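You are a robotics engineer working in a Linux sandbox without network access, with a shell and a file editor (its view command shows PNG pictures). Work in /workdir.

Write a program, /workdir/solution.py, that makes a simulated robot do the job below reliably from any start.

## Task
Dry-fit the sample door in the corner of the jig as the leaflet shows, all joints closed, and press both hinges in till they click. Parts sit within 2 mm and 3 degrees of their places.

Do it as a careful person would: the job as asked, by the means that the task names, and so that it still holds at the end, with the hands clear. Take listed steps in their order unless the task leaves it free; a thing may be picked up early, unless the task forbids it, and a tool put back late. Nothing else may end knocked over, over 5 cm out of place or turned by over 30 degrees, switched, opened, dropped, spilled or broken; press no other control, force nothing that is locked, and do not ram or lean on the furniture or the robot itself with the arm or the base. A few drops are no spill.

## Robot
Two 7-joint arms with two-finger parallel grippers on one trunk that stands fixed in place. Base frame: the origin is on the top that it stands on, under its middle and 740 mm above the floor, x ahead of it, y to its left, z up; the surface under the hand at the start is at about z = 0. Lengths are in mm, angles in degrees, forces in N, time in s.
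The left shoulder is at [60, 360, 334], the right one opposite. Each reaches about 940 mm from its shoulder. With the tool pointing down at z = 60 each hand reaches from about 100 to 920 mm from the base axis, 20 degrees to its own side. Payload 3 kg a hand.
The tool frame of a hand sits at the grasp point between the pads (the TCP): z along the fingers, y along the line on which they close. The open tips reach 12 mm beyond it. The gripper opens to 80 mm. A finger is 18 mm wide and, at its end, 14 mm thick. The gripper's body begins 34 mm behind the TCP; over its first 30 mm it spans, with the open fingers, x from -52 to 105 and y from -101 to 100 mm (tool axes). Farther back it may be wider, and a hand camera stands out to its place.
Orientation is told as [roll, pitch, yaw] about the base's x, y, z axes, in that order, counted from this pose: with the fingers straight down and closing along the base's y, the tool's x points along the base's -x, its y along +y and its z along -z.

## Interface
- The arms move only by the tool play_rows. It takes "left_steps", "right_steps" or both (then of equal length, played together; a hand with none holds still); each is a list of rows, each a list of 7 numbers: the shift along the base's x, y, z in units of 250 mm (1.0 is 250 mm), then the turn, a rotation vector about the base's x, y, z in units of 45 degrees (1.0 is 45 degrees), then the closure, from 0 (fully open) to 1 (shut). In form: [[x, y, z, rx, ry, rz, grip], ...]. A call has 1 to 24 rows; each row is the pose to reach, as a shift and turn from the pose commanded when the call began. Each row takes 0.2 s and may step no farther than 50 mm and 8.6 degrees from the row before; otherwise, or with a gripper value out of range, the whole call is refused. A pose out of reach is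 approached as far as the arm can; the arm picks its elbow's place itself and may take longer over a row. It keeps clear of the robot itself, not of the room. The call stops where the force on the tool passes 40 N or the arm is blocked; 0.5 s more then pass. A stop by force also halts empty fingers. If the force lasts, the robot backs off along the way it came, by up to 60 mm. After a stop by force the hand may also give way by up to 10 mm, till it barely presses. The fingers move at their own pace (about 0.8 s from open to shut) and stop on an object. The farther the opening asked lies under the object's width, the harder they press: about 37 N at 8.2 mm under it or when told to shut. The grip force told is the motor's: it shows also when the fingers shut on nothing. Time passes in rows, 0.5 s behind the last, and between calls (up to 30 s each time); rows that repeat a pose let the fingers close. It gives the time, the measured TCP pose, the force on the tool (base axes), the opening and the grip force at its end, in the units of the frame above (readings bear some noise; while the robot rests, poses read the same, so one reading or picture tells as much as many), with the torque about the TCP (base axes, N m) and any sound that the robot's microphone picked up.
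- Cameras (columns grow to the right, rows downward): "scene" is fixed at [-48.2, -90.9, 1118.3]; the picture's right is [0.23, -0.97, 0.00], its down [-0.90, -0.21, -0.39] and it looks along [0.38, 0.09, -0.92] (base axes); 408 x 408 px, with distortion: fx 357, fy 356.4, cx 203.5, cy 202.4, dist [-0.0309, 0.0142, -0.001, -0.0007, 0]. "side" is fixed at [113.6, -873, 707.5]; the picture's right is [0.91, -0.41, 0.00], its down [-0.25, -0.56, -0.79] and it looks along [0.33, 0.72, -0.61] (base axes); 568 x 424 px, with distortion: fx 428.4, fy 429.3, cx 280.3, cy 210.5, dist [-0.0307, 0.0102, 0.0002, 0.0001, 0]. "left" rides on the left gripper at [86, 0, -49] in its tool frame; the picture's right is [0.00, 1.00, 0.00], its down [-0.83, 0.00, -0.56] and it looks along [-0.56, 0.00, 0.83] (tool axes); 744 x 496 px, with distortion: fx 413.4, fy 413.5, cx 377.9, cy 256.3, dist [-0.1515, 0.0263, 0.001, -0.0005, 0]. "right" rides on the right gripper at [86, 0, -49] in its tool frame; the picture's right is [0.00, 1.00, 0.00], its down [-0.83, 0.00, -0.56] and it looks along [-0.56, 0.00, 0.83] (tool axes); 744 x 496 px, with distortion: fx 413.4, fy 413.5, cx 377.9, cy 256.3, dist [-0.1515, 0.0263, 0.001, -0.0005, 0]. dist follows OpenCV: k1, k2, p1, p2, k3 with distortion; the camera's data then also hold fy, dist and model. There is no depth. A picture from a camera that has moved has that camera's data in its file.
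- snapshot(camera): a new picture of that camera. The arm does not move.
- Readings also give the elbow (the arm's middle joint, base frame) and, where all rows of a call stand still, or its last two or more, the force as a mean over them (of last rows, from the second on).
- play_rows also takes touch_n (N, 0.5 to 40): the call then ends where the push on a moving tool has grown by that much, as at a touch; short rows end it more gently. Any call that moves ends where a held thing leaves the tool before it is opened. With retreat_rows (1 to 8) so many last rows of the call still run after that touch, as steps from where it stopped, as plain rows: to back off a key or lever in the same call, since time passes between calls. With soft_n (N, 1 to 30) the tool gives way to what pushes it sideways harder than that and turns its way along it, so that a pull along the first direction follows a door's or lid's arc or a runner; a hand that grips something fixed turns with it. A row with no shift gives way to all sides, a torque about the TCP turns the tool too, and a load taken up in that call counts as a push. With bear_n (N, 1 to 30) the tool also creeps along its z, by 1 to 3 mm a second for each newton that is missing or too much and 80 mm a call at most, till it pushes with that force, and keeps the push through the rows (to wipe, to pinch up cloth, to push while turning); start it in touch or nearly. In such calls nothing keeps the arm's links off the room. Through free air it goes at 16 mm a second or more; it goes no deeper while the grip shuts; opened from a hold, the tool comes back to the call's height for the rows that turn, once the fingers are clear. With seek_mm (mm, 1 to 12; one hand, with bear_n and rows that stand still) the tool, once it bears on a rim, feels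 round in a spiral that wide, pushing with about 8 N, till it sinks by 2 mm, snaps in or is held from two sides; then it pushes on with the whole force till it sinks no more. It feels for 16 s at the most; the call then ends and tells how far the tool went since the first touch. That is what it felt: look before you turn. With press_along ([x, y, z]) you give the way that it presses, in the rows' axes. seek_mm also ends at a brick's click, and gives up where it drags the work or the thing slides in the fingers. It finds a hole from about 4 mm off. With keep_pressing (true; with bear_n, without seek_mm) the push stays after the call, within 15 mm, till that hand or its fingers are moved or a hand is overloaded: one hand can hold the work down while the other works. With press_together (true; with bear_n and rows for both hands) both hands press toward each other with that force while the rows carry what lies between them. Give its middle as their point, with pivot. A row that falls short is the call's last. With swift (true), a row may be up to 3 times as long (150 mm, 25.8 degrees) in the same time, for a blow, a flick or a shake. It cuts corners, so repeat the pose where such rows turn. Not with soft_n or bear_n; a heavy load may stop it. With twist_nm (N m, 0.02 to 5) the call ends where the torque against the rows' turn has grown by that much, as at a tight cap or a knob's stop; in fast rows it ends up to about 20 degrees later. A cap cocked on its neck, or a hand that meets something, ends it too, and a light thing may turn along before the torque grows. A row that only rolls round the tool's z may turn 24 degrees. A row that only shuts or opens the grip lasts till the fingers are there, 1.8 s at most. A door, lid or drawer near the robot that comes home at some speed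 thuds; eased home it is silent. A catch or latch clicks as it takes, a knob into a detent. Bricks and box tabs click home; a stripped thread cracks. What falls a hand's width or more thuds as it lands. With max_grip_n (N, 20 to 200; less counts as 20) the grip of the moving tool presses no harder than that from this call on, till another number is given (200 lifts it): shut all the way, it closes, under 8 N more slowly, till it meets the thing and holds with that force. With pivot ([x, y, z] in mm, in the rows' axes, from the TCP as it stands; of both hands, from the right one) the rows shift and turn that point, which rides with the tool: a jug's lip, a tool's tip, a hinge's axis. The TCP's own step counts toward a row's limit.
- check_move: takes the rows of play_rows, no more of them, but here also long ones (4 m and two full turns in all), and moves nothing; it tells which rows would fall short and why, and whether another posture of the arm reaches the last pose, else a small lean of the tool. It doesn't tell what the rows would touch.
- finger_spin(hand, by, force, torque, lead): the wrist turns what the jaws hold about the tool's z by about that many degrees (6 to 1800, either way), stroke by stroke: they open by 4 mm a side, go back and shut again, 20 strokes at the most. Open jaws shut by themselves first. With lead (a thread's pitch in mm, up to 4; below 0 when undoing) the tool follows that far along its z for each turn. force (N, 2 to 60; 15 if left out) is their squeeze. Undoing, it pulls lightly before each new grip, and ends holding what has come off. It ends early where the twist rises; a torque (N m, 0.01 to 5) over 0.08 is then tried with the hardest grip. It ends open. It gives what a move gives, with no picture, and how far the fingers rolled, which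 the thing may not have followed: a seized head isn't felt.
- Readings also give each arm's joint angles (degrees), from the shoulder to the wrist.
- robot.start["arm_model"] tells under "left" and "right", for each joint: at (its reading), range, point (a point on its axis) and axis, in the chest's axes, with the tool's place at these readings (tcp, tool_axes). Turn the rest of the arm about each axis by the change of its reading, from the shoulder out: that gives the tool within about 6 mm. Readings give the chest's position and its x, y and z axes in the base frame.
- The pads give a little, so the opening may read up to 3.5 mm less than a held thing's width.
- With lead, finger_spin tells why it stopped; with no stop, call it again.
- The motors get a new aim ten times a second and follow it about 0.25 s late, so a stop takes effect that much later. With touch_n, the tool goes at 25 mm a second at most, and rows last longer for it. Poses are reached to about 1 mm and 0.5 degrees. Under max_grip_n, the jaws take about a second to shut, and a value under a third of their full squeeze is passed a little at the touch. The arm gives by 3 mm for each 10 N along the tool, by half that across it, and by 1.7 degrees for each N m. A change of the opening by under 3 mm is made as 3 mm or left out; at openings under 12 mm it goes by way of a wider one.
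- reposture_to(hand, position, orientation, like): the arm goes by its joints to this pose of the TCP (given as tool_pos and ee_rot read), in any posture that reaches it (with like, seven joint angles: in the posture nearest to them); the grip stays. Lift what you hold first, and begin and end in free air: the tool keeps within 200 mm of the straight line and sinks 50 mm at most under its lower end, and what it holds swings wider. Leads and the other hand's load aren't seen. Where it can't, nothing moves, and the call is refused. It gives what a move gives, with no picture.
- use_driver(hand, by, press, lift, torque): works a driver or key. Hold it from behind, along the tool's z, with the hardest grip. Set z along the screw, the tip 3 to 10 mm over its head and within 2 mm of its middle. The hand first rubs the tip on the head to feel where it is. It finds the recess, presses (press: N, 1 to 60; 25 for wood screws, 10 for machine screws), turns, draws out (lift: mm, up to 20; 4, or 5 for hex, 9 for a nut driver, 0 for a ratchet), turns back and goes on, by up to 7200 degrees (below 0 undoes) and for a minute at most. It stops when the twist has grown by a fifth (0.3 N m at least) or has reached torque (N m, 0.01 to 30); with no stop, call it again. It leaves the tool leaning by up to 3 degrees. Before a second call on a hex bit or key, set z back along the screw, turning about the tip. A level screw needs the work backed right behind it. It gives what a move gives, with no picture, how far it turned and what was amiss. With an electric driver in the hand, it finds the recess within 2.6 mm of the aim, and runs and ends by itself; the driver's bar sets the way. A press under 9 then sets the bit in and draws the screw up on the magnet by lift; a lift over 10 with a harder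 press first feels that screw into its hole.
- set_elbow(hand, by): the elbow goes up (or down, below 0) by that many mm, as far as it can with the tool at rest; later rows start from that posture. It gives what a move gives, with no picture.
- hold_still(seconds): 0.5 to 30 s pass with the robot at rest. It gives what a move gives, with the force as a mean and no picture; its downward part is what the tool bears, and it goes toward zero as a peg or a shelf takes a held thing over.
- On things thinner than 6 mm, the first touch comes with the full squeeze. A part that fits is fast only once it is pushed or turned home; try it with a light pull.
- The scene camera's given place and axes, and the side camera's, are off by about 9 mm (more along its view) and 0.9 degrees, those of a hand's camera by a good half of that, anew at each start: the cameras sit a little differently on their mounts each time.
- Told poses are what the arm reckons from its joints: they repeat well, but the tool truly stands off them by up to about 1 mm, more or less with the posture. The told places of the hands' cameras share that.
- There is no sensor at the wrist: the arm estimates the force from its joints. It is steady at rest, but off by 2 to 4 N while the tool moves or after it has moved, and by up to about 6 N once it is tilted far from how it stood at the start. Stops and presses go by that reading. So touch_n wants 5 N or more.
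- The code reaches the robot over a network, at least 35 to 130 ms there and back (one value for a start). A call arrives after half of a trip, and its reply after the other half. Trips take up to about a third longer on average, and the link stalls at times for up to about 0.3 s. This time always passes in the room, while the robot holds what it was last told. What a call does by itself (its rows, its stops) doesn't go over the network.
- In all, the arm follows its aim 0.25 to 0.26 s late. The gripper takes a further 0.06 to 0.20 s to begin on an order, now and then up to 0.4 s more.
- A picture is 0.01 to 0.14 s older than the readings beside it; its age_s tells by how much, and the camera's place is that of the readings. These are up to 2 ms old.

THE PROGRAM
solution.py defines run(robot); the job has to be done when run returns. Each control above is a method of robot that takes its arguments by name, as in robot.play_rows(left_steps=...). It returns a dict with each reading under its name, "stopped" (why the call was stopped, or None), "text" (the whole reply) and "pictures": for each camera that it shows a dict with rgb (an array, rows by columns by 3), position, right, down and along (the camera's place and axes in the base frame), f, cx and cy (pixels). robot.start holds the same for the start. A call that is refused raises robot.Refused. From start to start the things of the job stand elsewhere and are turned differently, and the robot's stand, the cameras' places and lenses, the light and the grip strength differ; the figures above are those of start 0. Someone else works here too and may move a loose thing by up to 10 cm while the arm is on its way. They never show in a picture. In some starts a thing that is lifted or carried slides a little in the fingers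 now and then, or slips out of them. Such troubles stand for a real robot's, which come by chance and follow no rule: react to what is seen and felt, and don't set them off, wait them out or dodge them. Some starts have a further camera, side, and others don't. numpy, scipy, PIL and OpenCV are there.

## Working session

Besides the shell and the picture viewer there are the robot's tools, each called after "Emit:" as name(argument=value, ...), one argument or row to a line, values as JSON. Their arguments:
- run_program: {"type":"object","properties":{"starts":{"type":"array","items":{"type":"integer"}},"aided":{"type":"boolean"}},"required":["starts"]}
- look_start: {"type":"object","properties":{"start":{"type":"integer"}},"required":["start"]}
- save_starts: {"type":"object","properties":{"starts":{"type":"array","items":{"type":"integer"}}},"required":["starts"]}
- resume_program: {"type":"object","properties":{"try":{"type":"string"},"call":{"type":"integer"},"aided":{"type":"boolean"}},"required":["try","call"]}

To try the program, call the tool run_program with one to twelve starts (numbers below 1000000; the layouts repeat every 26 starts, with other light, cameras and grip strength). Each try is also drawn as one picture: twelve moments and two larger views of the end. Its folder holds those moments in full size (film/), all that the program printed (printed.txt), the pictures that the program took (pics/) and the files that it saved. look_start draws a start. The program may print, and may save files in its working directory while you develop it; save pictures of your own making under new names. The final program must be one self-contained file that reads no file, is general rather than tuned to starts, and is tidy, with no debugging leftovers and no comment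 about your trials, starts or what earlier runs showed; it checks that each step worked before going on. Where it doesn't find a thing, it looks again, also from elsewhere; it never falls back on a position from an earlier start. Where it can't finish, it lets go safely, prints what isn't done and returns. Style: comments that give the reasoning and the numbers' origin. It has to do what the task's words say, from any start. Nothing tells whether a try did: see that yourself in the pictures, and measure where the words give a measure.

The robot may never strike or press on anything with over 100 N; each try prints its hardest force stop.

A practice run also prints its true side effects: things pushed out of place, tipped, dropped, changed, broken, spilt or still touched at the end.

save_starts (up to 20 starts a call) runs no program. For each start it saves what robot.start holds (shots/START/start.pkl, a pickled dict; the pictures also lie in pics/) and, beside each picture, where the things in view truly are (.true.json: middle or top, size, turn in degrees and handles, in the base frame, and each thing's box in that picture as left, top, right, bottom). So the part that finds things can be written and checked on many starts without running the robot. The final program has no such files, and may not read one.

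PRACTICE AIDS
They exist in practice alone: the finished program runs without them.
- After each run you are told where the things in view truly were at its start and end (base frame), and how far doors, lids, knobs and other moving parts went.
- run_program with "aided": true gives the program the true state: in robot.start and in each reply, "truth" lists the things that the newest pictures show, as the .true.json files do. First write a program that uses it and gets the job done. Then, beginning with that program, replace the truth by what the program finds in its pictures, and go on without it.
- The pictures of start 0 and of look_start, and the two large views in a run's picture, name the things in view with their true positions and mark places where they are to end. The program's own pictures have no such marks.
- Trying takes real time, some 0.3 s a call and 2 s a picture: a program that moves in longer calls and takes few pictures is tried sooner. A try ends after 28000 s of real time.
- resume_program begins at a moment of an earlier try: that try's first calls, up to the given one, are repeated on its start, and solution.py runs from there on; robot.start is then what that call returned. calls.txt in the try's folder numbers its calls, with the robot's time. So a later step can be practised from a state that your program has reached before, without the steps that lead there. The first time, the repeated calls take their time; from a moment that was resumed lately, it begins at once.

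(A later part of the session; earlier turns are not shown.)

```bash
cd /workdir; sed -n 340,660p dev/p5_job.py
```

```text
        so it is drawn open first."""
        options = [self.grip_option(thing, pinch(x, SHALLOW, yaw, pitch), thing.kind.width,
                                    abs(pitch) / 3 + (x / 15) ** 2, step.place)
                   for x, yaw, pitch in itertools.product((0, -20, 20, -45, 45), (0, 180), (0, 12, 24))]
        arm, (_, (poses, _), _, grip, width, opening) = self.choose(options)
        self.use(arm)
        arm.travel(poses)
        self.close_on(arm, thing, grip, width, opening)
        offset = step.error(thing.pose)[0][:2]
        for stop in step.way[-2:0:-1] if offset.max() > 2.5 else ():
            if (offset < stop - 1).any():
                offset = np.maximum(offset, stop)
                arm.move(step.at(offset) * grip, 3, touch_n=20)
        for stop in step.way[1:-1]:
            if (offset > stop + 1).any():
                offset = np.minimum(offset, stop)
                arm.move(step.at(offset + trim) * grip, 4, touch_n=20)
        arm.move(step.at(step.way[-1] + trim) * grip, 3, settle=2, touch_n=20)
        thing.pose = step.at(np.maximum(0, (arm.pose * grip.inverse()).p - step.place.p)[:2])
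        self.let_go(arm, 2.2)

    def push(self, thing, step, axis, trim):
        """Push a slat or stile toward the back fence (axis 0) or the side fence (axis 1) with the
        fingers' edges. Along its side they are spread, which squares it. At a slat's end they are
        shut, and keep 7 mm off its middle: the first slat lies partly under the stile's lip."""
        offset, yaw = step.error(thing.pose)
        back = np.eye(3)[axis]
        half = (thing.kind.width, thing.kind.length)[axis] / 2 + FINGER_WIDTH / 2
        end = step.place.p + back * (half + trim[axis]) + ((offset[0] + 7) * axis, 0, 0)
        end[2] = TIP + (JIG_TOP + 2.5 if tipped(thing) else BATTEN_TOP - 1.5)
        run = back * (max(0, offset[axis]) + 6 + 0.8 * abs(yaw))
        options = []
        for heading in (180 + 90 * axis, 90 * axis):
            tool = Pose(end, tool_axes(heading))
            options.append((float(heading < 180), [[hover(tool.shifted(run)), tool.shifted(run), tool, hover(tool)]]))
        arm, (_, (poses,)) = self.choose(options)
        _, start, tool, _ = poses
        self.use(arm)
        arm.travel(poses)
        arm.closure = 1 - (50, 0)[axis] / FULL_GAP
        arm.go(above(start, 22), settle=2)
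        if arm.move(start, 10, touch_n=TOUCH):
            raise Trouble("the fingers met something on their way down")
        arm.move(tool, 3, settle=1, touch_n=15)
        offset[axis] = max(0, (arm.pose.p - end) @ back)
        thing.pose = step.at(offset[:2])
        arm.go(arm.aim.shifted(back * 4))
        arm.go(hover(arm.aim), 35)

    def fit_board(self, thing, step):
        trim, aimed, nudges = np.zeros(2), np.zeros(2, bool), 0
        for _ in range(ATTEMPTS):
            self.observe(thing)
            offset = step.error(thing.pose)[0][:2]
            off = step.off(thing.pose, NEAR if nudges < 3 else NEAR_ENOUGH)
            if not off.any():
                return
            if (aimed & (offset > 2.5)).any():
                thing.groove_known &= step.kind in (BORED_STILE, SLAT)
                raise Trouble(f"the {step.name} has jammed")
            # What is left after a slide or push is the arm's own error; the next one allows for it.
            trim -= 0.7 * offset * (aimed & off & (offset > -2.5))
            aimed[:] = False
            if not step.under_way(thing.pose):
                self.lay(thing, step)
                continue
            if step.kind is SLAT:
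                axis = int(offset[1] > 2.5 and not (tipped(thing) and offset[0] > 2.5))
                self.push(thing, step, axis, trim)
                aimed[axis] = True
            else:
                self.slide(thing, step, trim)
                aimed[:] = True
            nudges += 1
        raise Trouble(f"the {step.name} could not be fitted")

    # -- keeping the door together ------------------------------------------------------------

    def loosen(self, thing):
        if thing in self.fitted:
            self.fitted.remove(thing)
            self.loose.append(thing)

    def locate(self, thing, step, view, covers):
        """Whether a picture of the door shows a fitted part in its place, or else shoved along its
        joints; its pose is then kept. Only the edges that no other part touches can be judged. An
        inner slat is not tried sideways, since its beads look like edges."""
        askew = itertools.product((0, 9), (0, 9, -9))
        if step.kind is SLAT:
            outermost = not any(later.kind is SLAT for later in self.boards[STEPS.index(step) + 1:])
            askew = [(x, 0) for x in (0, 9, 18, 27) if outermost or x == 0]
        best, most = None, 1.5
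        for (x, yaw), y in itertools.product(askew, range(0, 100, 9)):
            fit = Fit(step.kind.shape, step.at((x, y)) * Pose.flat(0, 0, 0, yaw), [view], (5, 5, 0, 0, 0, 2), covers)
            if step.error(fit.pose)[0].min() < -3:
                continue
            if x == y == yaw == 0 and all(fit.shares > 0.35):
                best = fit
                break
            if fit.hits.sum() - 0.6 * fit.shown.sum() > most:
                best, most = fit, fit.hits.sum() - 0.6 * fit.shown.sum()
        if best:
            thing.pose = best.pose
        return bool(best)

    def review(self):
        """Look at the door so far. If a part has been knocked out of it, those that came later are
        taken out too, so that the work can go on from there in the leaflet's order."""
        begun, boards = [], self.boards
        if self.target:
            self.observe(self.target)
            begun = [(self.target.pose, self.target.kind.body)]
            if self.target.kind is not HINGE and on_jig(self.target.pose.p):
                boards.append(self.target)
        view = self.look_down(DOOR_CORNERS, 300)
        self.anchor(view, self.target)
        for k, (thing, step) in enumerate(zip(self.boards, STEPS)):
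            if not self.locate(thing, step, view, self.covers(thing) + begun):
                self.search(thing)
            if not step.under_way(thing.pose):
                for later in list(zip(boards, STEPS))[:k:-1]:
                    self.take_out(*later)
                self.loosen(thing)
                self.target = thing
                return

    def open_joint(self, limit):
        """The part to bear on if a joint has opened by over `limit`, as (thing, step, axis), or None.
        Toward the back fence, the outermost stile or slat drives all the others before it. Gaps of
        up to 4 mm in an unfinished frame are closed by the steps to come; a finished one holds its
        slats and the rails' ends."""
        parts = list(zip(self.boards, STEPS))
        finished = len(parts) == len(STEPS)
        parts = [(thing, step) for thing, step in parts if not (finished and step.kind is SLAT)]
        for thing, step in parts:
            if step.off(thing.pose, limit if finished else 4)[1]:
                return thing, step, 1
        parts = [(thing, step) for thing, step in parts if step.kind is not RAIL]
        if any(step.off(thing.pose, limit if finished else 4)[0] for thing, step in parts):
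            return *parts[-1], 0
        return None

    def close_up(self, thing, step, axis):
        if step.kind in (BORED_STILE, SLAT):        # hinges or neighbours leave no room for a grip
            self.push(thing, step, axis, np.minimum(step.way[-1], 0))
        else:
            self.slide(thing, step, np.zeros(2))

    # -- hinges -------------------------------------------------------------------------------

    def staging_options(self, thing):
        hinge, options = thing.pose, []
        self.mark_hinges()
        if hinge.R[2, 2] > 0.9:
            place = Pose(PANEL_MIDDLE + UP * CUP_DEPTH, turn(2, 90))
            return [self.grip_option(thing, upright_grip(heading, pitch), ARM_WIDTH, abs(pitch) / 10, place)
                    for heading, pitch in itertools.product(range(0, 360, 90), (0, 15, -15, 30))]
        # With its arm toward the first hinge, the second has to lie further off for the next grip.
        for way, off in ((90, 0), (-90, 28 * (len(self.fitted) > len(STEPS)))):
            place = Pose(PANEL_MIDDLE + (off, -0.6 * way, hinge.p[2] - HINGE.lowest(hinge)),
                         turn(2, way - arm_way(hinge)) @ hinge.R)
            tilted = place * tilted_grip(place)
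            later = min(15, *(arm.cost([hover(tilted), tilted]) for arm in self.arms))
            for heading, askew, pitch in itertools.product((0, 180), (0, -15, 15, -30, 30, -42, 42), (0, 20, -10, 35, 47)):
                grip = lying_grip(hinge, 44 + abs(askew) / 6, heading, pitch, 15 + abs(pitch) / 14)
                options.append(self.grip_option(thing, grip, ARM_WIDTH, later + abs(askew) / 6 + abs(pitch) / 10,
                                                place, askew))
            for side, heading, pitch in itertools.product((1, -1), (90, 270), (0, 20)):
                options.append(self.grip_option(thing, wing_grip(hinge, side, heading, pitch), 15,
                                                later + 4 + pitch / 5, place))
        return options

    def stage(self, thing):
        """Bring a hinge from wherever it is to the middle of the door's panel. There is room there
        for the next grip, which there may not be beside the leaflet."""
        arm, grip, put = self.take(thing, self.staging_options(thing))
        self.carry(arm, thing, grip, put)
        self.set_down(arm, put, 1.5)
        thing.pose = put * grip.inverse()
        self.let_go(arm, 12)

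    def stand_up(self, thing):
        """Turn a staged hinge upright and stand it on a rail. The hand ends leaning the other
        way by 60 degrees, camera down, so the camera has to hang beyond the door's edge."""
        side, options = np.sign(thing.pose.R[2, 1]), []
        for x, (y, yaw), askew in itertools.product((150, 110), ((280, 0), (25, 180)), (0, -25, 25)):
            stand = Pose.flat(x, y, DOOR_TOP + CUP_DEPTH, yaw + askew + 90 - 90 * side)
            options.append(self.grip_option(thing, tilted_grip(thing.pose), ARM_WIDTH, abs(askew) / 12, stand))
        arm, grip, put = self.take(thing, options)
        self.carry(arm, thing, grip, put)
        self.set_down(arm, put, 1)
        thing.pose = put * grip.inverse()
        self.let_go(arm, 14)

    def line_up(self, arm, grip, seat):
        """Where the hand has to be for the held hinge to sit in its bores, from one picture that
        shows both. The hinge may have slid or swivelled between the pads."""
        view = self.snap(arm)
        guesses = [arm.pose * Pose((x, 0, z), np.eye(3)) * grip.inverse() for z in (0, 5, 10) for x in (0, -3, 3)]
        held = best_fit(HELD_HINGE, guesses, [view], (5, 1, 5, 0.5, 3, 0.5), reaches=(14, 8, 5, 3), axes=arm.pose.R)
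        bores = Fit(BORES, seat, [view], (3, 3, 0, 0, 0, 1), [(held.pose, body) for body in HINGE_BODIES])
        if held.share < 0.58 or bores.share < 0.7:
            raise Trouble("the hinge and its bores are not clearly seen")
        return bores.pose * held.pose.inverse() * arm.pose

    def insert(self, arm, put):
        """Lower a hinge into its bores. They are 0.7 mm wider than it is, so where it meets their
        rim it is tried that far to each side; feeling round under load would drag the door."""
        for aside in ((0, 0), (0.7, 0), (-0.7, 0), (0, 0.7), (0, -0.7)):
            over = put.shifted((*aside, CUP_DEPTH + 2.5))
            arm.go(over, 6, settle=1)
            arm.go(over.shifted((over.p - arm.pose.p) * (1, 1, 0)), settle=1)
            arm.move(above(arm.aim, -CUP_DEPTH), 1.5, touch_n=TOUCH)
            if arm.pose.p[2] < put.p[2] + 6:
                return
        raise Trouble("the hinge does not enter its bores")

    def press_in(self, thing, seat):
        """Take an upright hinge from above, put it into its bores unless it is there already, and
        bear on it about 4 N harder at a time. True once it has clicked."""
        options = [self.grip_option(thing, upright_grip(90, pitch), ARM_WIDTH, abs(pitch) / 2, seat)
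                   for pitch in (0, -10, 10, 20)]
        arm, grip, put = self.take(thing, options)
        arm.clicked = False
        if np.linalg.norm(thing.pose.p - seat.p) > 6:
            self.carry(arm, thing, grip, put)
            arm.go(above(put, 28), 12)
            self.insert(arm, self.line_up(arm, grip, seat))
        thing.pose = seat
        for _ in range(20):
            if arm.clicked or arm.force[2] > HARDEST_PRESS or arm.move(above(arm.aim, -2), settle=1):
                break
        arm.move(arm.pose, 3, settle=1)     # unwinds the arm, which would else flick the door
        self.let_go(arm, 8)
        return arm.clicked

    def fit_hinge(self, thing, seat):
        for _ in range(ATTEMPTS):
            self.observe(thing)
            hinge = thing.pose
            try:
                if hinge.R[2, 2] > 0.9:
                    if self.press_in(thing, seat):
                        return
                elif abs(hinge.R[1, 2]) > 0.85 and (np.abs(hinge((0, 0, 55)) - PANEL_MIDDLE)[:2] < (36, 25)).all():
                    self.stand_up(thing)
                else:
                    self.stage(thing)
            except OutOfReach:
                self.setbacks += 1
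                self.stage(thing)
        raise Trouble("a hinge could not be pressed in")

    # -- the whole ----------------------------------------------------------------------------

    def next_loose(self, kind):
        """The next part of a kind. Boards are taken from the far side, so that those close to a
        shoulder have room round them in their turn; hinges from the side away from the leaflet."""
        for height in (380, 300, 440, None):
            things = [thing for thing in self.loose if thing.kind is kind]
            if things:
                return min(things, key=lambda thing: -thing.pose((0, 0, 30))[1] if kind is HINGE else thing.pose.p[0])
            if height:
                self.survey(height)
        raise Trouble(f"no {kind.name} is to be seen")

    def fit_next(self):
        count = len(self.boards)
        thing = self.target = self.target or self.next_loose(STEPS[count].kind if count < len(STEPS) else HINGE)
        if thing.kind is HINGE:
            self.fit_hinge(thing, self.boards[0].pose * SEATS[len(self.fitted) - count])
        else:
            self.fit_board(thing, STEPS[count])
        self.loose.remove(thing)
        self.fitted.append(thing)
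        self.target, self.setbacks, self.bumps = None, 0, []

    def build(self):
        """Look at the door and do the first thing that it lacks, until it lacks nothing. A gap
        that will not close is given up by and by, so that it does not hold up the hinges."""
        self.get_ready()
        closings = 0
        for _ in range(ROUNDS):
            try:
                if self.fitted:
                    self.review()
                joint = self.open_joint(min(1 + 0.15 * closings, 1.8))
                if joint and closings < 7:
                    closings += 1
                    self.close_up(*joint)
                elif len(self.fitted) < sum(NEEDED.values()):
                    self.fit_next()
                    closings = 0
                else:
                    self.closed = not joint
                    return
            except Trouble:
                if self.setbacks >= PATIENCE:
                    raise
                self.recover()

    def stand_back(self):
        """Put down whatever is held, and take the hand away from the work."""
        if self.busy:
            self.recover()
            self.park(self.busy)


def run(robot):
    joiner = Joiner(robot)
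    for part in (joiner.build, joiner.stand_back):
        try:
            part()
        except Trouble as trouble:
            print(f"Stopped: {trouble}.")
    boards = len(joiner.boards)
    to_do = [step.name for step in STEPS[boards:]] + ["first hinge", "second hinge"][len(joiner.fitted) - boards:]
    to_do += [] if joiner.closed else ["a last look that shows all joints closed"]
    print("Not done: " + ", ".join(to_do) if to_do else "The door is closed and both hinges have clicked in.")
```

```bash
cd /workdir; cat dev/dbg.py | head -120; ls runs | tail -14; cat dev/sum.sh
```

```text
import pickle, time
np.set_printoptions(suppress=True,precision=1,linewidth=170)
CNT=[0]
_print=print;_log=open('log.txt','w')
def print(*a):
    _print(*a,file=_log,flush=True)
    if str(a[0]).startswith(('Not done','The door is','Stopped')): _print(*a)
def T(a): return 't%.0f'%a.reply['time']
def P(p): return '%s y%.1f t%.1f'%(p.p.round(1),p.yaw,math.degrees(math.acos(min(1,p.R[2,2]))))
def show(a,tag=''):
    o=a.reply;n=a.name
    print(' ',tag,n[0],T(a),'aim',a.aim.p.round(1),'d',(a.pose.p-a.aim.p).round(1),'F',a.force.round(1),'gap',a.gap,'J',a.joints.round().astype(int).tolist(),(o['stopped'] or '')[:75],'')
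def wrapm(cls,name,after):
    old=getattr(cls,name)
    def new(self,*a,**k):
        r=old(self,*a,**k);after(self,r,*a,**k);return r
    setattr(cls,name,new)
def _snap(self,arm):
    pic=self.robot.snapshot(camera=arm.name)['pictures'][arm.name];v=View(pic,arm);CNT[0]+=1;v.n=CNT[0]
    pickle.dump(dict(pic=pic,name=arm.name,frame=(arm.frame.p,arm.frame.R),mount=arm.mount.copy(),pose=(arm.pose.p,arm.pose.R),gap=arm.gap,
      things=[(t.kind.name,t.pose.p,t.pose.R,t in self.fitted) for t in self.loose+self.fitted]),open('v%03d.pkl'%v.n,'wb'))
    return v
Shop.snap=_snap
def _fit(self,r,shape,pose,views,*a,**k):
    import sys
    who=sys._getframe(2).f_code.co_name
    if who in('sightings','best_fit','locate') or who=='anchor' and self.shown.sum()==0 or who=='calibrate' and len(views)<6 or who=='anchor' and (self.share>.6 or self.shown.sum()<20) or who=='measure' and self.share>(.62 if shape.kind==ANY else .85) and self.worst>.5 or who=='review' and self.hits.sum()>=.8*self.shown.sum(): return
    print('  fit',who,[getattr(v,'n',0) for v in views],P(self.pose),'moved',(self.pose.p-pose.p).round(1),'s%.2f w%.2f k%.2f'%(self.share,self.worst,self.slack),views[0].mount.round(2).tolist() if k.get('mount') is not None else '')
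wrapm(Fit,'__init__',_fit)
_bf=best_fit
def best_fit(shape,guesses,views,*a,**k):
    import sys
    f=_bf(shape,guesses,views,*a,**k);who=sys._getframe(1).f_code.co_name
    if who=='line_up' or who=='measure' and not(f.share>(.66 if shape.kind==ANY else .85) and f.worst>.5 and np.linalg.norm(f.pose.p-guesses[0].p)<4):
        print('  best',who,[getattr(v,'n',0) for v in views],P(f.pose),'moved',(f.pose.p-guesses[0].p).round(1),'s%.2f w%.2f k%.2f'%(f.share,f.worst,f.slack))
    return f
def _gl(self,r,*a):
    import sys
    if sys._getframe(2).f_code.co_name=='carry' and not r[0]<6: print('  glide cost %.1f'%r[0])
wrapm(Arm,'glide',_gl)
_rp=Arm.reposture
def _rp2(self,q):
    try: _rp(self,q)
    except self.robot.Refused as e:
        print('  REFUSED',self.name[0],self.joints.round().astype(int).tolist(),q.round().astype(int).tolist(),'own %.0f room %.0f'%tuple(c[0] for c in self.clearances(q[None])),str(e)[:260]);raise
    if np.abs(self.joints-q).max()>15: print('  OTHER POSTURE',self.name[0],q.round().astype(int).tolist(),self.joints.round().astype(int).tolist())
Arm.reposture=_rp2
_T=Trouble.__init__
def _tr(self,*a):
    _T(self,*a);print('  TROUBLE',*a)
Trouble.__init__=_tr
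def _mv(self,r,goal,*a,**k):
    if r or np.abs(self.force).max()>12: show(self,'move')
    if r and 'as much as was asked' not in r: print('   TEXT',r,'|',' / '.join(l for l in self.reply['text'].split('\n') if not l.startswith(('left_','right_','chest','time'))))
wrapm(Arm,'move',_mv)
wrapm(Arm,'set_gap',lambda self,r,gap,**k:show(self,'gap%g'%gap) if gap==0 and 1<self.gap<30 else None)
wrapm(Shop,'survey',lambda self,r,*a:[print(' found',t.kind.name,P(t.pose)) for t in self.loose])
wrapm(Shop,'find_groove',lambda self,r,t:print(' groove',t.kind.name,P(t.pose),t.groove_known))
def _obs(self,r,t):
    k=len(self.boards)
    if t.kind is HINGE: print(T(self.busy),'hinge',P(t.pose))
    else:
        o,y=STEPS[k].error(t.pose);print(T(self.busy),STEPS[k].name,'offset',o.round(2).tolist(),'yaw %.2f'%y,P(t.pose)[-5:])
wrapm(Shop,'observe',_obs)
wrapm(Joiner,'review',lambda self,r:print(T(self.busy),'REVIEW',' '.join('(%.1f %.1f %.1f)'%(*s.error(t.pose)[0][:2],s.error(t.pose)[1]) for t,s in zip(self.boards,STEPS))))
wrapm(Shop,'shows_groove',lambda self,r,t,side:r is None and print('  side not seen',side))
wrapm(Joiner,'insert',lambda self,r,arm,put:show(arm,'inserted %s'%(arm.pose.p-put.p).round(1)))
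wrapm(Joiner,'line_up',lambda self,r,arm,grip,seat:print('  lineup',(r.p-seat(grip.p)).round(1),P(r)))
wrapm(Arm,'read',lambda self,r,reply:reply.get('heard') and print('  HEARD',reply['heard'],T(self),self.force.round(1)))
for _n in ('lay','slide','push','stage','stand_up','press_in','search','take_out','drag'):
    def _w(old,n):
        def new(self,*a,**k):
            print(' >',n,*[x for x in a[2:] if not isinstance(x,Pose)]);return old(self,*a,**k)
        return new
    setattr(Joiner,_n,_w(getattr(Joiner,_n),_n))
wrapm(Joiner,'drag',lambda self,r,t:show(self.busy,'dragged to '+P(t.pose)))
039_start185
040_start167
041_start173
041_start174
041_start175
041_start177
041_start178
041_start180
041_start181
041_start182
041_start183
041_start184
041_start186
041_start187
#!/bin/bash
# usage: sum.sh RUN : one block per start with its setbacks
for d in /workdir/runs/$(printf %03d $1)_*; do echo "== $(basename $d) $(tail -1 $d/log.txt | cut -c1-60) | acts: $(grep '^ >' $d/log.txt | awk '{print $2}' | sort | uniq -c | awk '{printf "%s %s ",$2,$1}')"; grep -n "TROUBLE" $d/log.txt | cut -c1-110 | head -${2:-8}; grep REVIEW $d/log.txt | tail -1; done
```

```bash
cd /workdir; grep -n -i "trouble\|refus" runs/041_start178/log.txt | cut -c1-220 | head -50
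```

```text
59:  REFUSED l [75, 1, -60, 156, -104, -11, 4] [99, -15, -80, 161, -75, 9, -34] own -2 room 155 it found no way there; nothing moved
60:  REFUSED l [75, 1, -60, 156, -104, -11, 4] [112, -30, -91, 164, -48, 28, -69] own -3 room 119 it found no way there; nothing moved
61:  REFUSED l [75, 1, -60, 156, -104, -11, 4] [137, -22, -101, 156, -28, 29, -97] own 63 room 119 it found no way there; nothing moved
62:  REFUSED l [75, 1, -60, 156, -104, -11, 4] [115, -4, -72, 150, 1, 32, -123] own 125 room 151 it found no way there; nothing moved
63:  REFUSED l [75, 1, -60, 156, -104, -11, 4] [94, 13, -43, 144, 31, 36, -149] own 80 room 119 it found no way there; nothing moved
64:  REFUSED l [75, 1, -60, 156, -104, -11, 4] [71, 18, -18, 133, 23, 38, -145] own 76 room 72 it found no way there; nothing moved
65:  REFUSED l [75, 1, -60, 156, -104, -11, 4] [65, 4, -41, 152, -72, 7, -37] own 73 room 128 it found no way there; nothing moved
66:  REFUSED l [75, 1, -60, 156, -104, -11, 4] [55, 7, -23, 147, -39, 26, -77] own 132 room 102 it found no way there; nothing moved
67:  REFUSED l [75, 1, -60, 156, -104, -11, 4] [45, 9, -5, 142, -7, 44, -117] own 138 room 108 it found no way there; nothing moved
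68:  REFUSED l [75, 1, -60, 156, -104, -11, 4] [48, 17, 5, 134, 11, 36, -137] own 110 room 72 it found no way there; nothing moved
69:  REFUSED l [75, 1, -60, 156, -104, -11, 4] [59, 7, -29, 148, -73, 5, -35] own 100 room 135 it found no way there; nothing moved
70:  REFUSED l [75, 1, -60, 156, -104, -11, 4] [43, 13, 2, 140, -42, 21, -74] own 129 room 113 it found no way there; nothing moved
71:  REFUSED l [75, 1, -60, 156, -104, -11, 4] [27, 20, 33, 131, -11, 36, -112] own 113 room 86 it found no way there; nothing moved
72:  REFUSED l [75, 1, -60, 156, -104, -11, 4] [54, 8, -25, 146, -85, 3, -32] own 103 room 129 it found no way there; nothing moved
73:  REFUSED l [75, 1, -60, 156, -104, -11, 4] [32, 15, 10, 136, -67, 18, -68] own 145 room 106 it found no way there; nothing moved
74:  REFUSED l [75, 1, -60, 156, -104, -11, 4] [10, 22, 45, 127, -48, 32, -104] own 150 room 101 it found no way there; nothing moved
75:  REFUSED l [75, 1, -60, 156, -104, -11, 4] [44, 12, -15, 139, -63, 4, -37] own 139 room 91 it found no way there; nothing moved
76:  REFUSED l [75, 1, -60, 156, -104, -11, 4] [12, 24, 30, 123, -22, 20, -77] own 193 room 56 it found no way there; nothing moved
77:  REFUSED l [75, 1, -60, 156, -104, -11, 4] [52, 7, -27, 147, -80, 7, -31] own 100 room 118 it found no way there; nothing moved
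78:  REFUSED l [75, 1, -60, 156, -104, -11, 4] [29, 12, 5, 138, -56, 25, -66] own 147 room 80 it found no way there; nothing moved
79:  REFUSED l [75, 1, -60, 156, -104, -11, 4] [6, 18, 37, 129, -33, 43, -100] own 188 room 79 it found no way there; nothing moved
80:  TROUBLE the left arm finds no way to [152. 302. 100.]
89:  TROUBLE the rail is not where it was
96:  TROUBLE the rail is not where it was
103:  TROUBLE the rail is not where it was
112:  TROUBLE the rail is not where it was
119:  TROUBLE the rail is not where it was
```

```bash
cd /workdir; sed -n 52,58p runs/041_start178/log.txt | cut -c1-200; echo ...; sed -n 80,135p runs/041_start178/log.txt | cut -c1-200
```

```text
t540 REVIEW (-0.6 -0.1 0.1) (-0.4 -0.2 0.1) (0.0 -0.4 0.0) (0.0 -0.8 0.2) (-0.0 1.1 0.1) (-1.3 0.5 0.0)
 groove rail [ 272.2 -259.7   19. ] y168.3 t0.0 True
t548 second rail offset [143.65, -536.19, -12.0] yaw 168.28  t0.0
 > lay
  OTHER POSTURE l [-78, 3, 14, 161, -146, -16, 71] [-60, 2, -5, 162, -142, -17, 66]
  glide cost 47.9
  OTHER POSTURE l [2, -2, -17, 166, -145, -15, 75] [-15, -2, -1, 166, -143, -16, 73]
...
  TROUBLE the left arm finds no way to [152. 302. 100.]
  move l t600 aim [127.1 111.5  61.4] d [-0.   0.5  0. ] F [-0.4 -1.2  4.9] gap 56.4 J [128, -40, -117, 154, -124, 23, 3] stopped in row 7 (left hand): the force on the tool changed by as much as w 
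  best measure [57] [118.8 112.4  56.4] y64.0 t22.5 moved [-6.3 -0.2  0. ] s0.73 w0.00 k0.95
t606 second rail offset [-11.48, -162.74, 15.29] yaw 63.90  t4.3
t609 REVIEW (-0.9 -0.4 0.1) (-0.8 -0.7 -0.0) (-0.0 -0.7 -0.1) (-0.0 -1.0 -0.0) (-0.0 0.9 0.0) (-1.3 0.4 -0.1)
t611 second rail offset [-11.5, -162.65, 15.29] yaw 63.75  t4.3
 > lay
  best measure [60] [117.3 114.1  46.3] y64.0 t4.3 moved [0.3 0.2 0. ] s0.63 w0.00 k0.52
  fit measure [60] [117.5 113.8  47.7] y63.8 t2.9 moved [ 0.1 -0.3  1.4] s0.67 w0.00 k0.58 
  TROUBLE the rail is not where it was
t640 second rail offset [-10.97, -163.05, 15.29] yaw 63.51  t4.3
t641 REVIEW (-0.6 0.0 0.1) (-0.3 -0.1 0.1) (0.0 -0.5 0.0) (-0.0 -0.8 -0.1) (0.0 1.1 -0.0) (-1.4 0.6 0.1)
t647 second rail offset [-10.53, -163.13, 15.29] yaw 63.44  t4.3
 > lay
  best measure [64] [127.8 134.3  46.3] y63.9 t4.3 moved [ 9.9 21.   0. ] s0.70 w0.00 k11.26
  fit measure [64] [127.8 134.3  46.4] y63.8 t3.2 moved [ 0.  -0.   0.1] s0.71 w0.00 k63.25 
  TROUBLE the rail is not where it was
t659 second rail offset [-10.22, -162.72, 15.29] yaw 63.30  t4.3
t661 REVIEW (-0.3 -0.1 -0.0) (-0.4 -0.2 -0.1) (0.0 -0.6 0.0) (-0.0 -1.0 -0.1) (-0.0 1.0 0.1) (-1.0 0.3 -0.1)
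t667 second rail offset [-10.71, -162.27, 15.29] yaw 63.82  t4.3
 > lay
  best measure [68] [126.9 132.5  46.3] y64.0 t4.3 moved [ 9.1 18.3  0. ] s0.68 w0.00 k9.63
  fit measure [68] [126.9 132.5  46.4] y63.9 t3.3 moved [0.  0.  0.1] s0.71 w0.00 k63.25 
  TROUBLE the rail is not where it was
t678 second rail offset [-10.91, -162.58, 15.29] yaw 63.77  t4.3
t684 REVIEW (-0.2 0.2 -0.0) (-0.2 0.0 -0.0) (-0.0 -0.5 -0.1) (-0.0 -0.9 -0.3) (0.0 1.0 -0.1) (-1.0 0.5 -0.0)
  best measure [71] [118.2 114.2  46.3] y63.3 t4.3 moved [0.6 0.3 0. ] s0.79 w0.50 k0.59
  fit measure [71] [118.1 113.4  46.1] y64.1 t2.2 moved [-0.1 -0.8 -0.2] s0.79 w0.50 k0.89 
t690 second rail offset [-10.27, -162.32, 15.29] yaw 63.27  t4.3
 > lay
  best measure [72] [118.8 116.7  46.3] y64.0 t4.3 moved [0.6 2.5 0. ] s0.63 w0.00 k0.59
  fit measure [72] [118.9 116.1  48.4] y63.5 t2.0 moved [ 0.1 -0.6  2.1] s0.64 w0.14 k0.95 
  TROUBLE the rail is not where it was
t702 second rail offset [-10.99, -163.24, 15.29] yaw 63.33  t4.3
t706 REVIEW (0.3 0.1 0.0) (0.2 0.0 -0.1) (0.0 -0.8 0.0) (0.0 -1.1 0.2) (0.0 1.0 -0.1) (-0.9 0.3 -0.1)
t711 second rail offset [-10.91, -162.76, 15.29] yaw 63.74  t4.3
 > lay
  best measure [76] [127.5 133.7  46.3] y63.9 t4.3 moved [ 9.9 19.9  0. ] s0.70 w0.00 k9.99
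  fit measure [76] [127.5 133.7  46.5] y63.8 t3.2 moved [ 0.  -0.   0.2] s0.74 w0.00 k63.25 
  TROUBLE the rail is not where it was
t722 second rail offset [-10.73, -162.38, 15.29] yaw 63.84  t4.3
t723 REVIEW (-0.4 -0.1 0.0) (-0.0 -0.1 0.1) (-0.0 -0.6 -0.0) (-0.0 -1.0 -0.1) (-0.0 0.9 0.1) (-1.2 0.3 0.0)
t725 second rail offset [-10.45, -162.38, 15.29] yaw 63.82  t4.3
 > lay
  best measure [80] [117.8 114.1  46.3] y63.9 t4.3 moved [-0.3  0.   0. ] s0.74 w0.00 k0.53
t751 second rail offset [21.59, 24.74, 0.0] yaw -0.22  t0.0
 > slide [0. 0.]
  best measure [83] [128.7 277.1  31. ] y0.0 t0.0 moved [-0.9  0.4  0. ] s0.83 w0.69 k0.37
t778 second rail offset [0.16, 0.64, 0.0] yaw 0.04  t0.0
t780 REVIEW (-0.5 0.1 0.0) (-0.2 -0.0 0.1) (0.0 0.0 0.0) (0.0 0.0 0.0) (0.0 0.0 0.0) (-1.2 0.9 0.1) (-0.4 0.8 -0.1)
 groove plain stile [  91.3 -165.6   19. ] y179.8 t0.0 True
t789 plain stile offset [-137.25, -318.11, -12.0] yaw -90.20  t0.0
 > lay
  glide cost 6.6
t845 plain stile offset [29.05, 11.72, 0.0] yaw -0.22  t0.0
 > slide [0. 0.]
```

```bash
cd /workdir; cat dev/p2_vision.py
```

```text
# ---------------------------------------------------------------------------------------------
# Seeing: known shapes are matched to the edges in the pictures
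# ---------------------------------------------------------------------------------------------

CAMERA_AT = vec(86, 0, -49)                 # the hand camera's nominal place in tool axes
CAMERA_AXES = turn(1, -34.2) @ turn(2, 90)  # and its right, down and line of sight
BLUE, RED, ANY = 0, 1, 2                    # what an edge shows in: paint, bare wood, metal


def corners(low, high):
    return np.array(list(itertools.product(*zip(low, high))), float)


class View:
    """One picture. `mount` is the camera's true seat relative to its told one (mm, degrees, in
    camera axes); all pictures of a camera share that array, so calibrating corrects them all."""

    def __init__(self, picture, arm=None):
        u, _, vt = np.linalg.svd(np.c_[picture["right"], picture["down"], picture["along"]])
        self.told, self.mount, self.arm = Pose(picture["position"], u @ vt), np.zeros(6), arm
        if arm:
            self.told, self.mount = arm.frame.inverse() * self.told, arm.mount
        self.focal = vec(picture["f"], picture.get("fy", picture["f"]))
        self.centre = vec(picture["cx"], picture["cy"])
        self.dist = np.array(picture.get("dist", np.zeros(5)), float)
        self.rgb = cv2.GaussianBlur(np.asarray(picture["rgb"], np.float32), (0, 0), 0.7)
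        self.clear = np.zeros(self.rgb.shape[:2], np.uint8)
        self.clear[6:-6, 6:-6] = 1
        for side in (-1, 1) if arm else ():
            # The fingers stand in a hand camera's picture; they flare out towards their roots.
            inner = arm.gap / 2 - 3
            box = np.vstack([corners((-12, inner, -8), (12, inner + 21, TIP + 3)),
                             corners((-12, inner, -28), (12, inner + 31, -20))]) * (1, side, 1)
            hull = cv2.convexHull(self.project(arm.pose(box)).round().astype(np.int32))
            cv2.fillConvexPoly(self.clear, hull, 0)

    @property
    def camera(self):
        seat = Rotation.from_rotvec(self.mount[3:], degrees=True).as_matrix()
        return self.told * Pose(self.mount[:3], seat)

    def project(self, points):
        camera = self.camera
        local = (points - camera.p) @ camera.R
        x, y = np.moveaxis(local[..., :2] / np.maximum(local[..., 2:], 1), -1, 0)
        r2 = np.minimum(x * x + y * y, 3.0)  # the lens model holds only inside the picture
        k1, k2, p1, p2, k3 = self.dist
        gain = 1 + r2 * (k1 + r2 * (k2 + r2 * k3))
        return np.stack([x * gain + 2 * p1 * x * y + p2 * (r2 + 2 * x * x),
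                         y * gain + 2 * p2 * x * y + p1 * (r2 + 2 * y * y)], -1) * self.focal + self.centre

    def sees(self, pixels):
        col = np.clip(pixels[..., 0], 0, self.clear.shape[1] - 1).astype(int)
        row = np.clip(pixels[..., 1], 0, self.clear.shape[0] - 1).astype(int)
        return self.clear[row, col] > 0

    def colours(self, pixels):
        flat = pixels.reshape(-1, 2)[:, ::-1].T
        values = [map_coordinates(self.rgb[..., c], flat, order=1, mode="nearest") for c in range(3)]
        return np.stack(values, -1).reshape(pixels.shape[:-1] + (3,))

    def warmth(self, points):
        """Log of red over blue at some points: near 0 on the grey paint, 0.5 and more on wood."""
        colours = self.colours(self.project(points)) + 4
        return np.log(colours[..., 0] / colours[..., 2])

    def find_edges(self, points, along, outward, kind, reach):
        """For model points, the nearest marked edge within `reach` pixels across the model's own.
        Paint and wood must be brighter inside; bare metal mirrors anything, so any step counts.
        Returns the edges' pixels, their normals and whether one was found."""
        pixels = self.project(points)
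        tangent = self.project(points + along * 0.5) - pixels
        tangent /= np.linalg.norm(tangent, axis=1, keepdims=True) + 1e-9
        normal = tangent[:, ::-1] * (1, -1)
        normal *= np.sign(((self.project(points + outward * 0.5) - pixels) * normal).sum(1) + 1e-9)[:, None]
        offsets = np.arange(-reach - 1.5, reach + 1.51, 0.5)
        line = pixels[:, None] + normal[:, None] * offsets[:, None]
        profile = sum(self.colours(line + tangent[:, None] * s) for s in (-1.5, 0, 1.5)) / 3
        step = profile[:, :-4] - profile[:, 4:]
        step = np.linalg.norm(step, axis=-1) / 1.7 if kind == ANY else step[..., 2 if kind == BLUE else 0]
        offsets = offsets[2:-2]
        peak = (step[:, 1:-1] >= step[:, :-2]) & (step[:, 1:-1] >= step[:, 2:])
        # On metal the nearest fair step is the likeliest; on paint the top face's is the strongest.
        worth = np.maximum(step[:, 1:-1], 0) ** (0.5 if kind == ANY else 1)
        worth = worth * peak * np.exp(-0.5 * (offsets[1:-1] / reach) ** 2)
        row, best = np.arange(len(points)), worth.argmax(1) + 1
        before, at, after = step[row, best - 1], step[row, best], step[row, best + 1]
        fine = np.clip(0.5 * (before - after) / (before - 2 * at + after - 1e-6), -1, 1)
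        found = (worth.max(1) > 0) & (at > 3 + 0.035 * profile[row, best + 2].mean(-1))
        return pixels + normal * (offsets[best] + 0.5 * fine)[:, None], normal, found


class Prism:
    """A convex outline (anticlockwise in x, y) drawn from one height to another."""

    def __init__(self, outline, bottom, top):
        self.outline, self.bottom, self.top = np.array(outline, float), bottom, top
        run = np.roll(self.outline, -1, 0) - self.outline
        self.sides = np.c_[run[:, 1], -run[:, 0], 0 * run[:, 0]] / np.linalg.norm(run, axis=1)[:, None]
        self.normals = np.vstack([self.sides, UP, -UP])
        self.offsets = np.r_[(self.sides[:, :2] * self.outline).sum(1), top, -bottom]

    @staticmethod
    def box(x0, x1, y0, y1, bottom, top):
        return Prism([(x0, y0), (x1, y0), (x1, y1), (x0, y1)], bottom, top)

    @staticmethod
    def round(x, y, radius, bottom, top, sides=24):
        angle = np.arange(sides) * 2 * math.pi / sides
        return Prism(np.c_[x + radius * np.cos(angle), y + radius * np.sin(angle)], bottom, top)

    def distance(self, points):
        return (points @ self.normals.T - self.offsets).max(-1)

    def beside(self, points):
        """The distance from its outline, seen along z."""
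        return np.max([points @ side - offset for side, offset in zip(self.sides, self.offsets)], 0)

    def hides(self, points, eye, grow):
        """Whether the lines from `points` to `eye` pass through this body, grown by `grow`."""
        start = points @ self.normals.T - self.offsets - grow
        slope = (eye - points) @ self.normals.T
        cross = -start / np.where(np.abs(slope) < 1e-9, 1e-9, slope)
        enter = np.where(slope < 0, cross, 0).max(1)
        return np.maximum(enter, 0) < np.minimum(np.where(slope >= 0, cross, 1).min(1), 1)

    def edges(self, spacing, rims="tb", uprights=False, sides=None, inward=False):
        """Sample rows: point, direction, the two faces' normals."""
        rows = []
        for i in range(len(self.outline)) if sides is None else sides:
            a, b = self.outline[i], self.outline[(i + 1) % len(self.outline)]
            side = -self.sides[i] if inward else self.sides[i]
            lines = [(np.r_[a, z], np.r_[b, z], face) for rim, z, face in
                     (("t", self.top, UP), ("b", self.bottom, -UP)) if rim in rims]
            if uprights:
                lines.append((np.r_[a, self.bottom], np.r_[a, self.top], self.sides[i - 1]))
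            for start, end, face in lines:
                length = np.linalg.norm(end - start)
                count = max(1, round(length / spacing), 4 if length > 14 else 0)
                for share in (np.arange(count) + 1) / (count + 1):
                    rows.append(np.r_[start + share * (end - start), (end - start) / length, side, face])
        return np.array(rows)


class Shape:
    """A thing's bodies and the groups of edges by which it is recognised. The groups named in
    `dark` are darker inside than outside. Those in `outlines` show only against what lies behind
    the thing, those in `creases` only between two faces. On a side that faces the camera, the
    marked edge may be any of `drops` lower. Edges that lie over `firm` mm from the middle may be
    off in proportion, since a slightly wrong height changes the scale."""

    def __init__(self, kind, bodies, edges, outlines=(), creases=(), dark=(), drops=(0,), firm=np.inf):
        self.kind, self.bodies, self.drops = kind, bodies, drops
        table = np.vstack(edges)
        self.points, self.along, self.face, self.other_face = (table[:, i:i + 3] for i in (0, 3, 6, 9))
        self.group = np.concatenate([np.full(len(e), i) for i, e in enumerate(edges)])
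        self.to_dark = self.face * np.where(np.isin(self.group, dark), -1, 1)[:, None]
        self.outline, self.crease = np.isin(self.group, outlines), np.isin(self.group, creases)
        self.group[self.crease] = 0         # too few of them show to be judged by themselves
        self.give = np.maximum(1, (self.points * self.face).sum(1) / firm)

    def shown(self, eye):
        """Which samples can be seen from `eye` (in the thing's own frame)."""
        sight = (eye - self.points) / np.linalg.norm(eye - self.points, axis=1, keepdims=True)
        less, more = np.sort([(sight * self.face).sum(1), (sight * self.other_face).sum(1)], 0)
        shown = (more > 0) & ~(self.outline & (less > 0)) & ~(self.crease & (less < 0.12))
        for body in self.bodies:
            shown[shown] = ~body.hides(self.points[shown], eye, -0.15)
        return shown

    def samples(self, pose, view, covers=()):
        """Numbers of the samples that a view shows; `covers` are (pose, body) of things in the way.
        An edge that touches one of them counts as hidden too, as a closed joint shows no step."""
        eye = view.camera.p
        shown = self.shown(pose.inverse()(eye)) & view.sees(view.project(pose(self.points)))
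        for place, body in covers:
            back = place.inverse()
            shown[shown] = ~body.hides(back(pose(self.points[shown])), back(eye), 1.5)
        return np.flatnonzero(shown)

    def match(self, pose, view, k, reach):
        """Pair the samples `k` with edges in a view. Returns for those that found one: their
        numbers, points, weights, and the edges' pixels and normals."""
        facing = ((pose.inverse()(view.camera.p) - self.points[k]) * self.face[k]).sum(1) > 0
        facing &= len(self.drops) > 1
        lines = np.vstack([self.points[k] - np.outer(facing, UP) * drop for drop in self.drops])
        every = np.tile(k, len(self.drops))
        pixels, normals, found = view.find_edges(pose(lines), self.along[every] @ pose.R.T,
                                                 self.to_dark[every] @ pose.R.T, self.kind, reach)
        gaps = np.where(found, np.abs(((view.project(pose(lines)) - pixels) * normals).sum(1)), np.inf)
        best = gaps.reshape(-1, len(k)).argmin(0) * len(k) + np.arange(len(k))
        # Such a side may match by the wrong line, so the others get the greater say.
        weights, best = np.where(facing, 0.4, 1.0)[found[best]], best[found[best]]
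        return every[best], lines[best], weights, pixels[best], normals[best]


ON_TABLE = (20, 20, 0, 0, 0, 10)            # how far a fit may shift (mm) and turn (degrees)


class Fit:
    """The pose at which a shape's edges best meet those in some views.

    `share` is the part of the shown edge samples that lie on an edge, `shares` the same for each
    group that shows, `worst` the least of these. `slack` is how many mm the thing could be off along
    its worst-seen direction for a pixel's error, so it is large if, say, neither end of a board was
    seen. With `mount`, the camera's seat is fitted too."""

    def __init__(self, shape, pose, views, free=ON_TABLE, covers=(), reaches=(9, 5, 3, 2, 2),
                 axes=np.eye(3), mount=None):
        free = np.r_[free, (15, 15, 25, 2, 2, 2) if mount is not None else ()]
        loose = np.flatnonzero(free)

        def placed(values):
            change = np.zeros(len(free))
            change[loose] = values
            if mount is not None:
                mount[:] = change[6:]
            spin = Rotation.from_rotvec(axes @ change[3:6], degrees=True).as_matrix()
            return Pose(pose.p + axes @ change[:3], spin @ pose.R)

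        def misses(values):
            at = placed(values)
            gaps = [((view.project(at(points)) - pixels) * normals).sum(1) * weights / shape.give[k]
                    for view, (k, points, weights, pixels, normals) in matches]
            return np.concatenate(gaps + [values / free[loose]])

        values = np.r_[np.zeros(6), mount if mount is not None else ()][loose]
        for reach in reaches:
            at = placed(values)
            samples = [(view, shape.samples(at, view, covers)) for view in views]
            matches = [(view, shape.match(at, view, k, reach)) for view, k in samples if len(k)]
            result = least_squares(misses, values, loss="cauchy", f_scale=reach / 4, max_nfev=15)
            values = result.x
        self.pose = placed(values)
        # A sample lies on an edge if it is within a pixel of it, or at close range within 0.4 mm.
        near = [match[2] * max(1, 0.4 * view.focal[0] / np.linalg.norm(view.camera.p - pose.p))
                for view, match in matches]
        good = np.abs(result.fun[:-len(loose)]) < np.concatenate(near + [[]])
        self.shown, self.hits = np.zeros((2, len(shape.points)))
        for _, k in samples:
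            self.shown[k] += 1
        if matches:
            np.add.at(self.hits, np.concatenate([match[0] for _, match in matches]), good)
        self.share = self.hits.sum() / max(self.shown.sum(), 20)
        shown, hits = np.bincount(shape.group, self.shown), np.bincount(shape.group, self.hits)
        self.shares = hits[shown > 5] / shown[shown > 5]
        self.worst = min(self.shares, default=0.0)
        self.worth = self.share + self.worst / 4
        shifts = result.jac[:-len(loose)][good][:, loose < 3]
        self.slack = math.sqrt(4 / max(min(np.linalg.eigvalsh(shifts.T @ shifts), default=0), 1e-3))


def around(pose, step, furthest):
    """A pose, and those on a level grid round it, nearest first."""
    steps = np.arange(-(furthest // step), furthest // step + 1) * step
    shifts = sorted(itertools.product(steps, steps, [0]), key=np.linalg.norm)
    return [pose.shifted(shift) for shift in shifts if np.linalg.norm(shift) <= furthest]


def best_fit(shape, guesses, *args, **options):
    """Edges lie close together, so a fit may settle on the wrong ones; this is the best of those
    from several first guesses. A nearly perfect one ends the search."""
    best = None
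    for guess in guesses:
        fit = Fit(shape, guess, *args, **options)
        best = fit if best is None or fit.worth > best.worth else best
        if best.worth > 1.05:
            break
    return best


class Plan:
    """Edges seen from above: pictures are laid onto level planes and their gradients averaged, so
    that an edge adds up on the plane of its own height. Shapes are then slid over these planes."""

    def __init__(self, views, low, high, cell):
        self.views, self.cell = views, cell
        self.grid = np.stack(np.meshgrid(*(np.arange(a, b, cell) for a, b in zip(low, high)),
                                         indexing="ij"), -1)
        self.layers, self.channels = {}, {}

    def layer(self, kind, height):
        if (kind, height) not in self.layers:
            points = np.dstack([self.grid, np.full(self.grid.shape[:2], height)])
            parts = []
            for view in self.views:
                pixels = view.project(points).astype(np.float32)
                sight = view.camera.p - points
                weight = view.sees(pixels) * (sight[..., 2] / (sight ** 2).sum(-1) * 400) ** 4
                logs = np.log(cv2.remap(view.rgb, pixels, None, cv2.INTER_LINEAR) + 12)
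                # Grey paint stands out from wood by being bluer as well as brighter.
                level = logs @ np.float32([(-0.55, 0, 1), (0.6, 0, 0), (0.3, 0.3, 0.3)][kind])
                level = cv2.GaussianBlur(level, (0, 0), 0.9)
                slope = np.dstack(np.gradient(level))
                slope /= np.linalg.norm(slope, axis=-1, keepdims=True) + 0.025
                parts.append((slope, weight.astype(np.float32)))
            total = sum(weight for _, weight in parts) + 1e-3
            self.layers[kind, height] = [slope * (weight / total)[..., None] for slope, weight in parts]
        return self.layers[kind, height]

    def channel(self, kind, height, sector, pad):
        """How strongly there is an edge that faces one of 24 directions."""
        key = kind, height, sector % (12 if kind == ANY else 24), pad
        if key not in self.channels:
            normal = np.float32([math.cos(sector * math.pi / 12), math.sin(sector * math.pi / 12)])
            slopes = self.layer(kind, height)
            if kind == ANY:
                across = np.float32([-normal[1], normal[0]])
                value = sum(np.abs(s @ normal) - 0.8 * np.abs(s @ across) for s in slopes)
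            else:
                value = -sum(slopes) @ normal
            self.channels[key] = np.pad(value, pad)
        return self.channels[key]

    def search(self, shape, rest, yaws, count):
        """The `count` best places, as (score, pose), for a shape that lies as `rest` does. Every
        group of edges has to show: else a rail would match anywhere along a stile."""
        k, normals = np.arange(len(shape.points)), shape.to_dark @ rest.R.T
        if shape.kind == ANY:
            k = k[shape.shown(rest.inverse()(vec(3, 2, 900))) & (np.abs(shape.along @ rest.R[2]) < 0.8)]
            normals = np.cross(shape.along[k] @ rest.R.T, UP)
        points = rest(shape.points[k])
        facing = np.degrees(np.arctan2(normals[:, 1], normals[:, 0]))
        heights = np.round(points[:, 2] / 6.2) * 6.2
        pad = int(np.linalg.norm(points[:, :2], axis=1).max() / self.cell) + 2
        groups = [np.flatnonzero(shape.group[k] == g) for g in np.unique(shape.group[k])]
        groups = [members[::math.ceil(len(members) / 24)] for members in groups]
        rows, cols = self.grid.shape[:2]
        best, best_yaw = np.full((rows, cols), -1, np.float32), np.zeros((rows, cols))
        for yaw in yaws:
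            steps = np.round((points @ turn(2, yaw).T)[:, :2] / self.cell).astype(int) + pad
            sums = np.zeros((len(groups), rows, cols), np.float32)
            for total, members in zip(sums, groups):
                for i in members:
                    channel = self.channel(shape.kind, heights[i], round((facing[i] + yaw) / 15), pad)
                    total += channel[steps[i, 0]:steps[i, 0] + rows, steps[i, 1]:steps[i, 1] + cols]
                total /= len(members)
            score = 0.65 * sums.mean(0) + 0.35 * sums.min(0)
            better = score > best
            best[better], best_yaw[better] = score[better], yaw
        found = []
        for _ in range(count):
            at = np.unravel_index(best.argmax(), best.shape)
            found.append((float(best[at]), Pose.flat(*self.grid[at], 0, best_yaw[at]) * rest))
            best[np.linalg.norm(self.grid - self.grid[at], axis=-1) < 25] = -1
        return found
```

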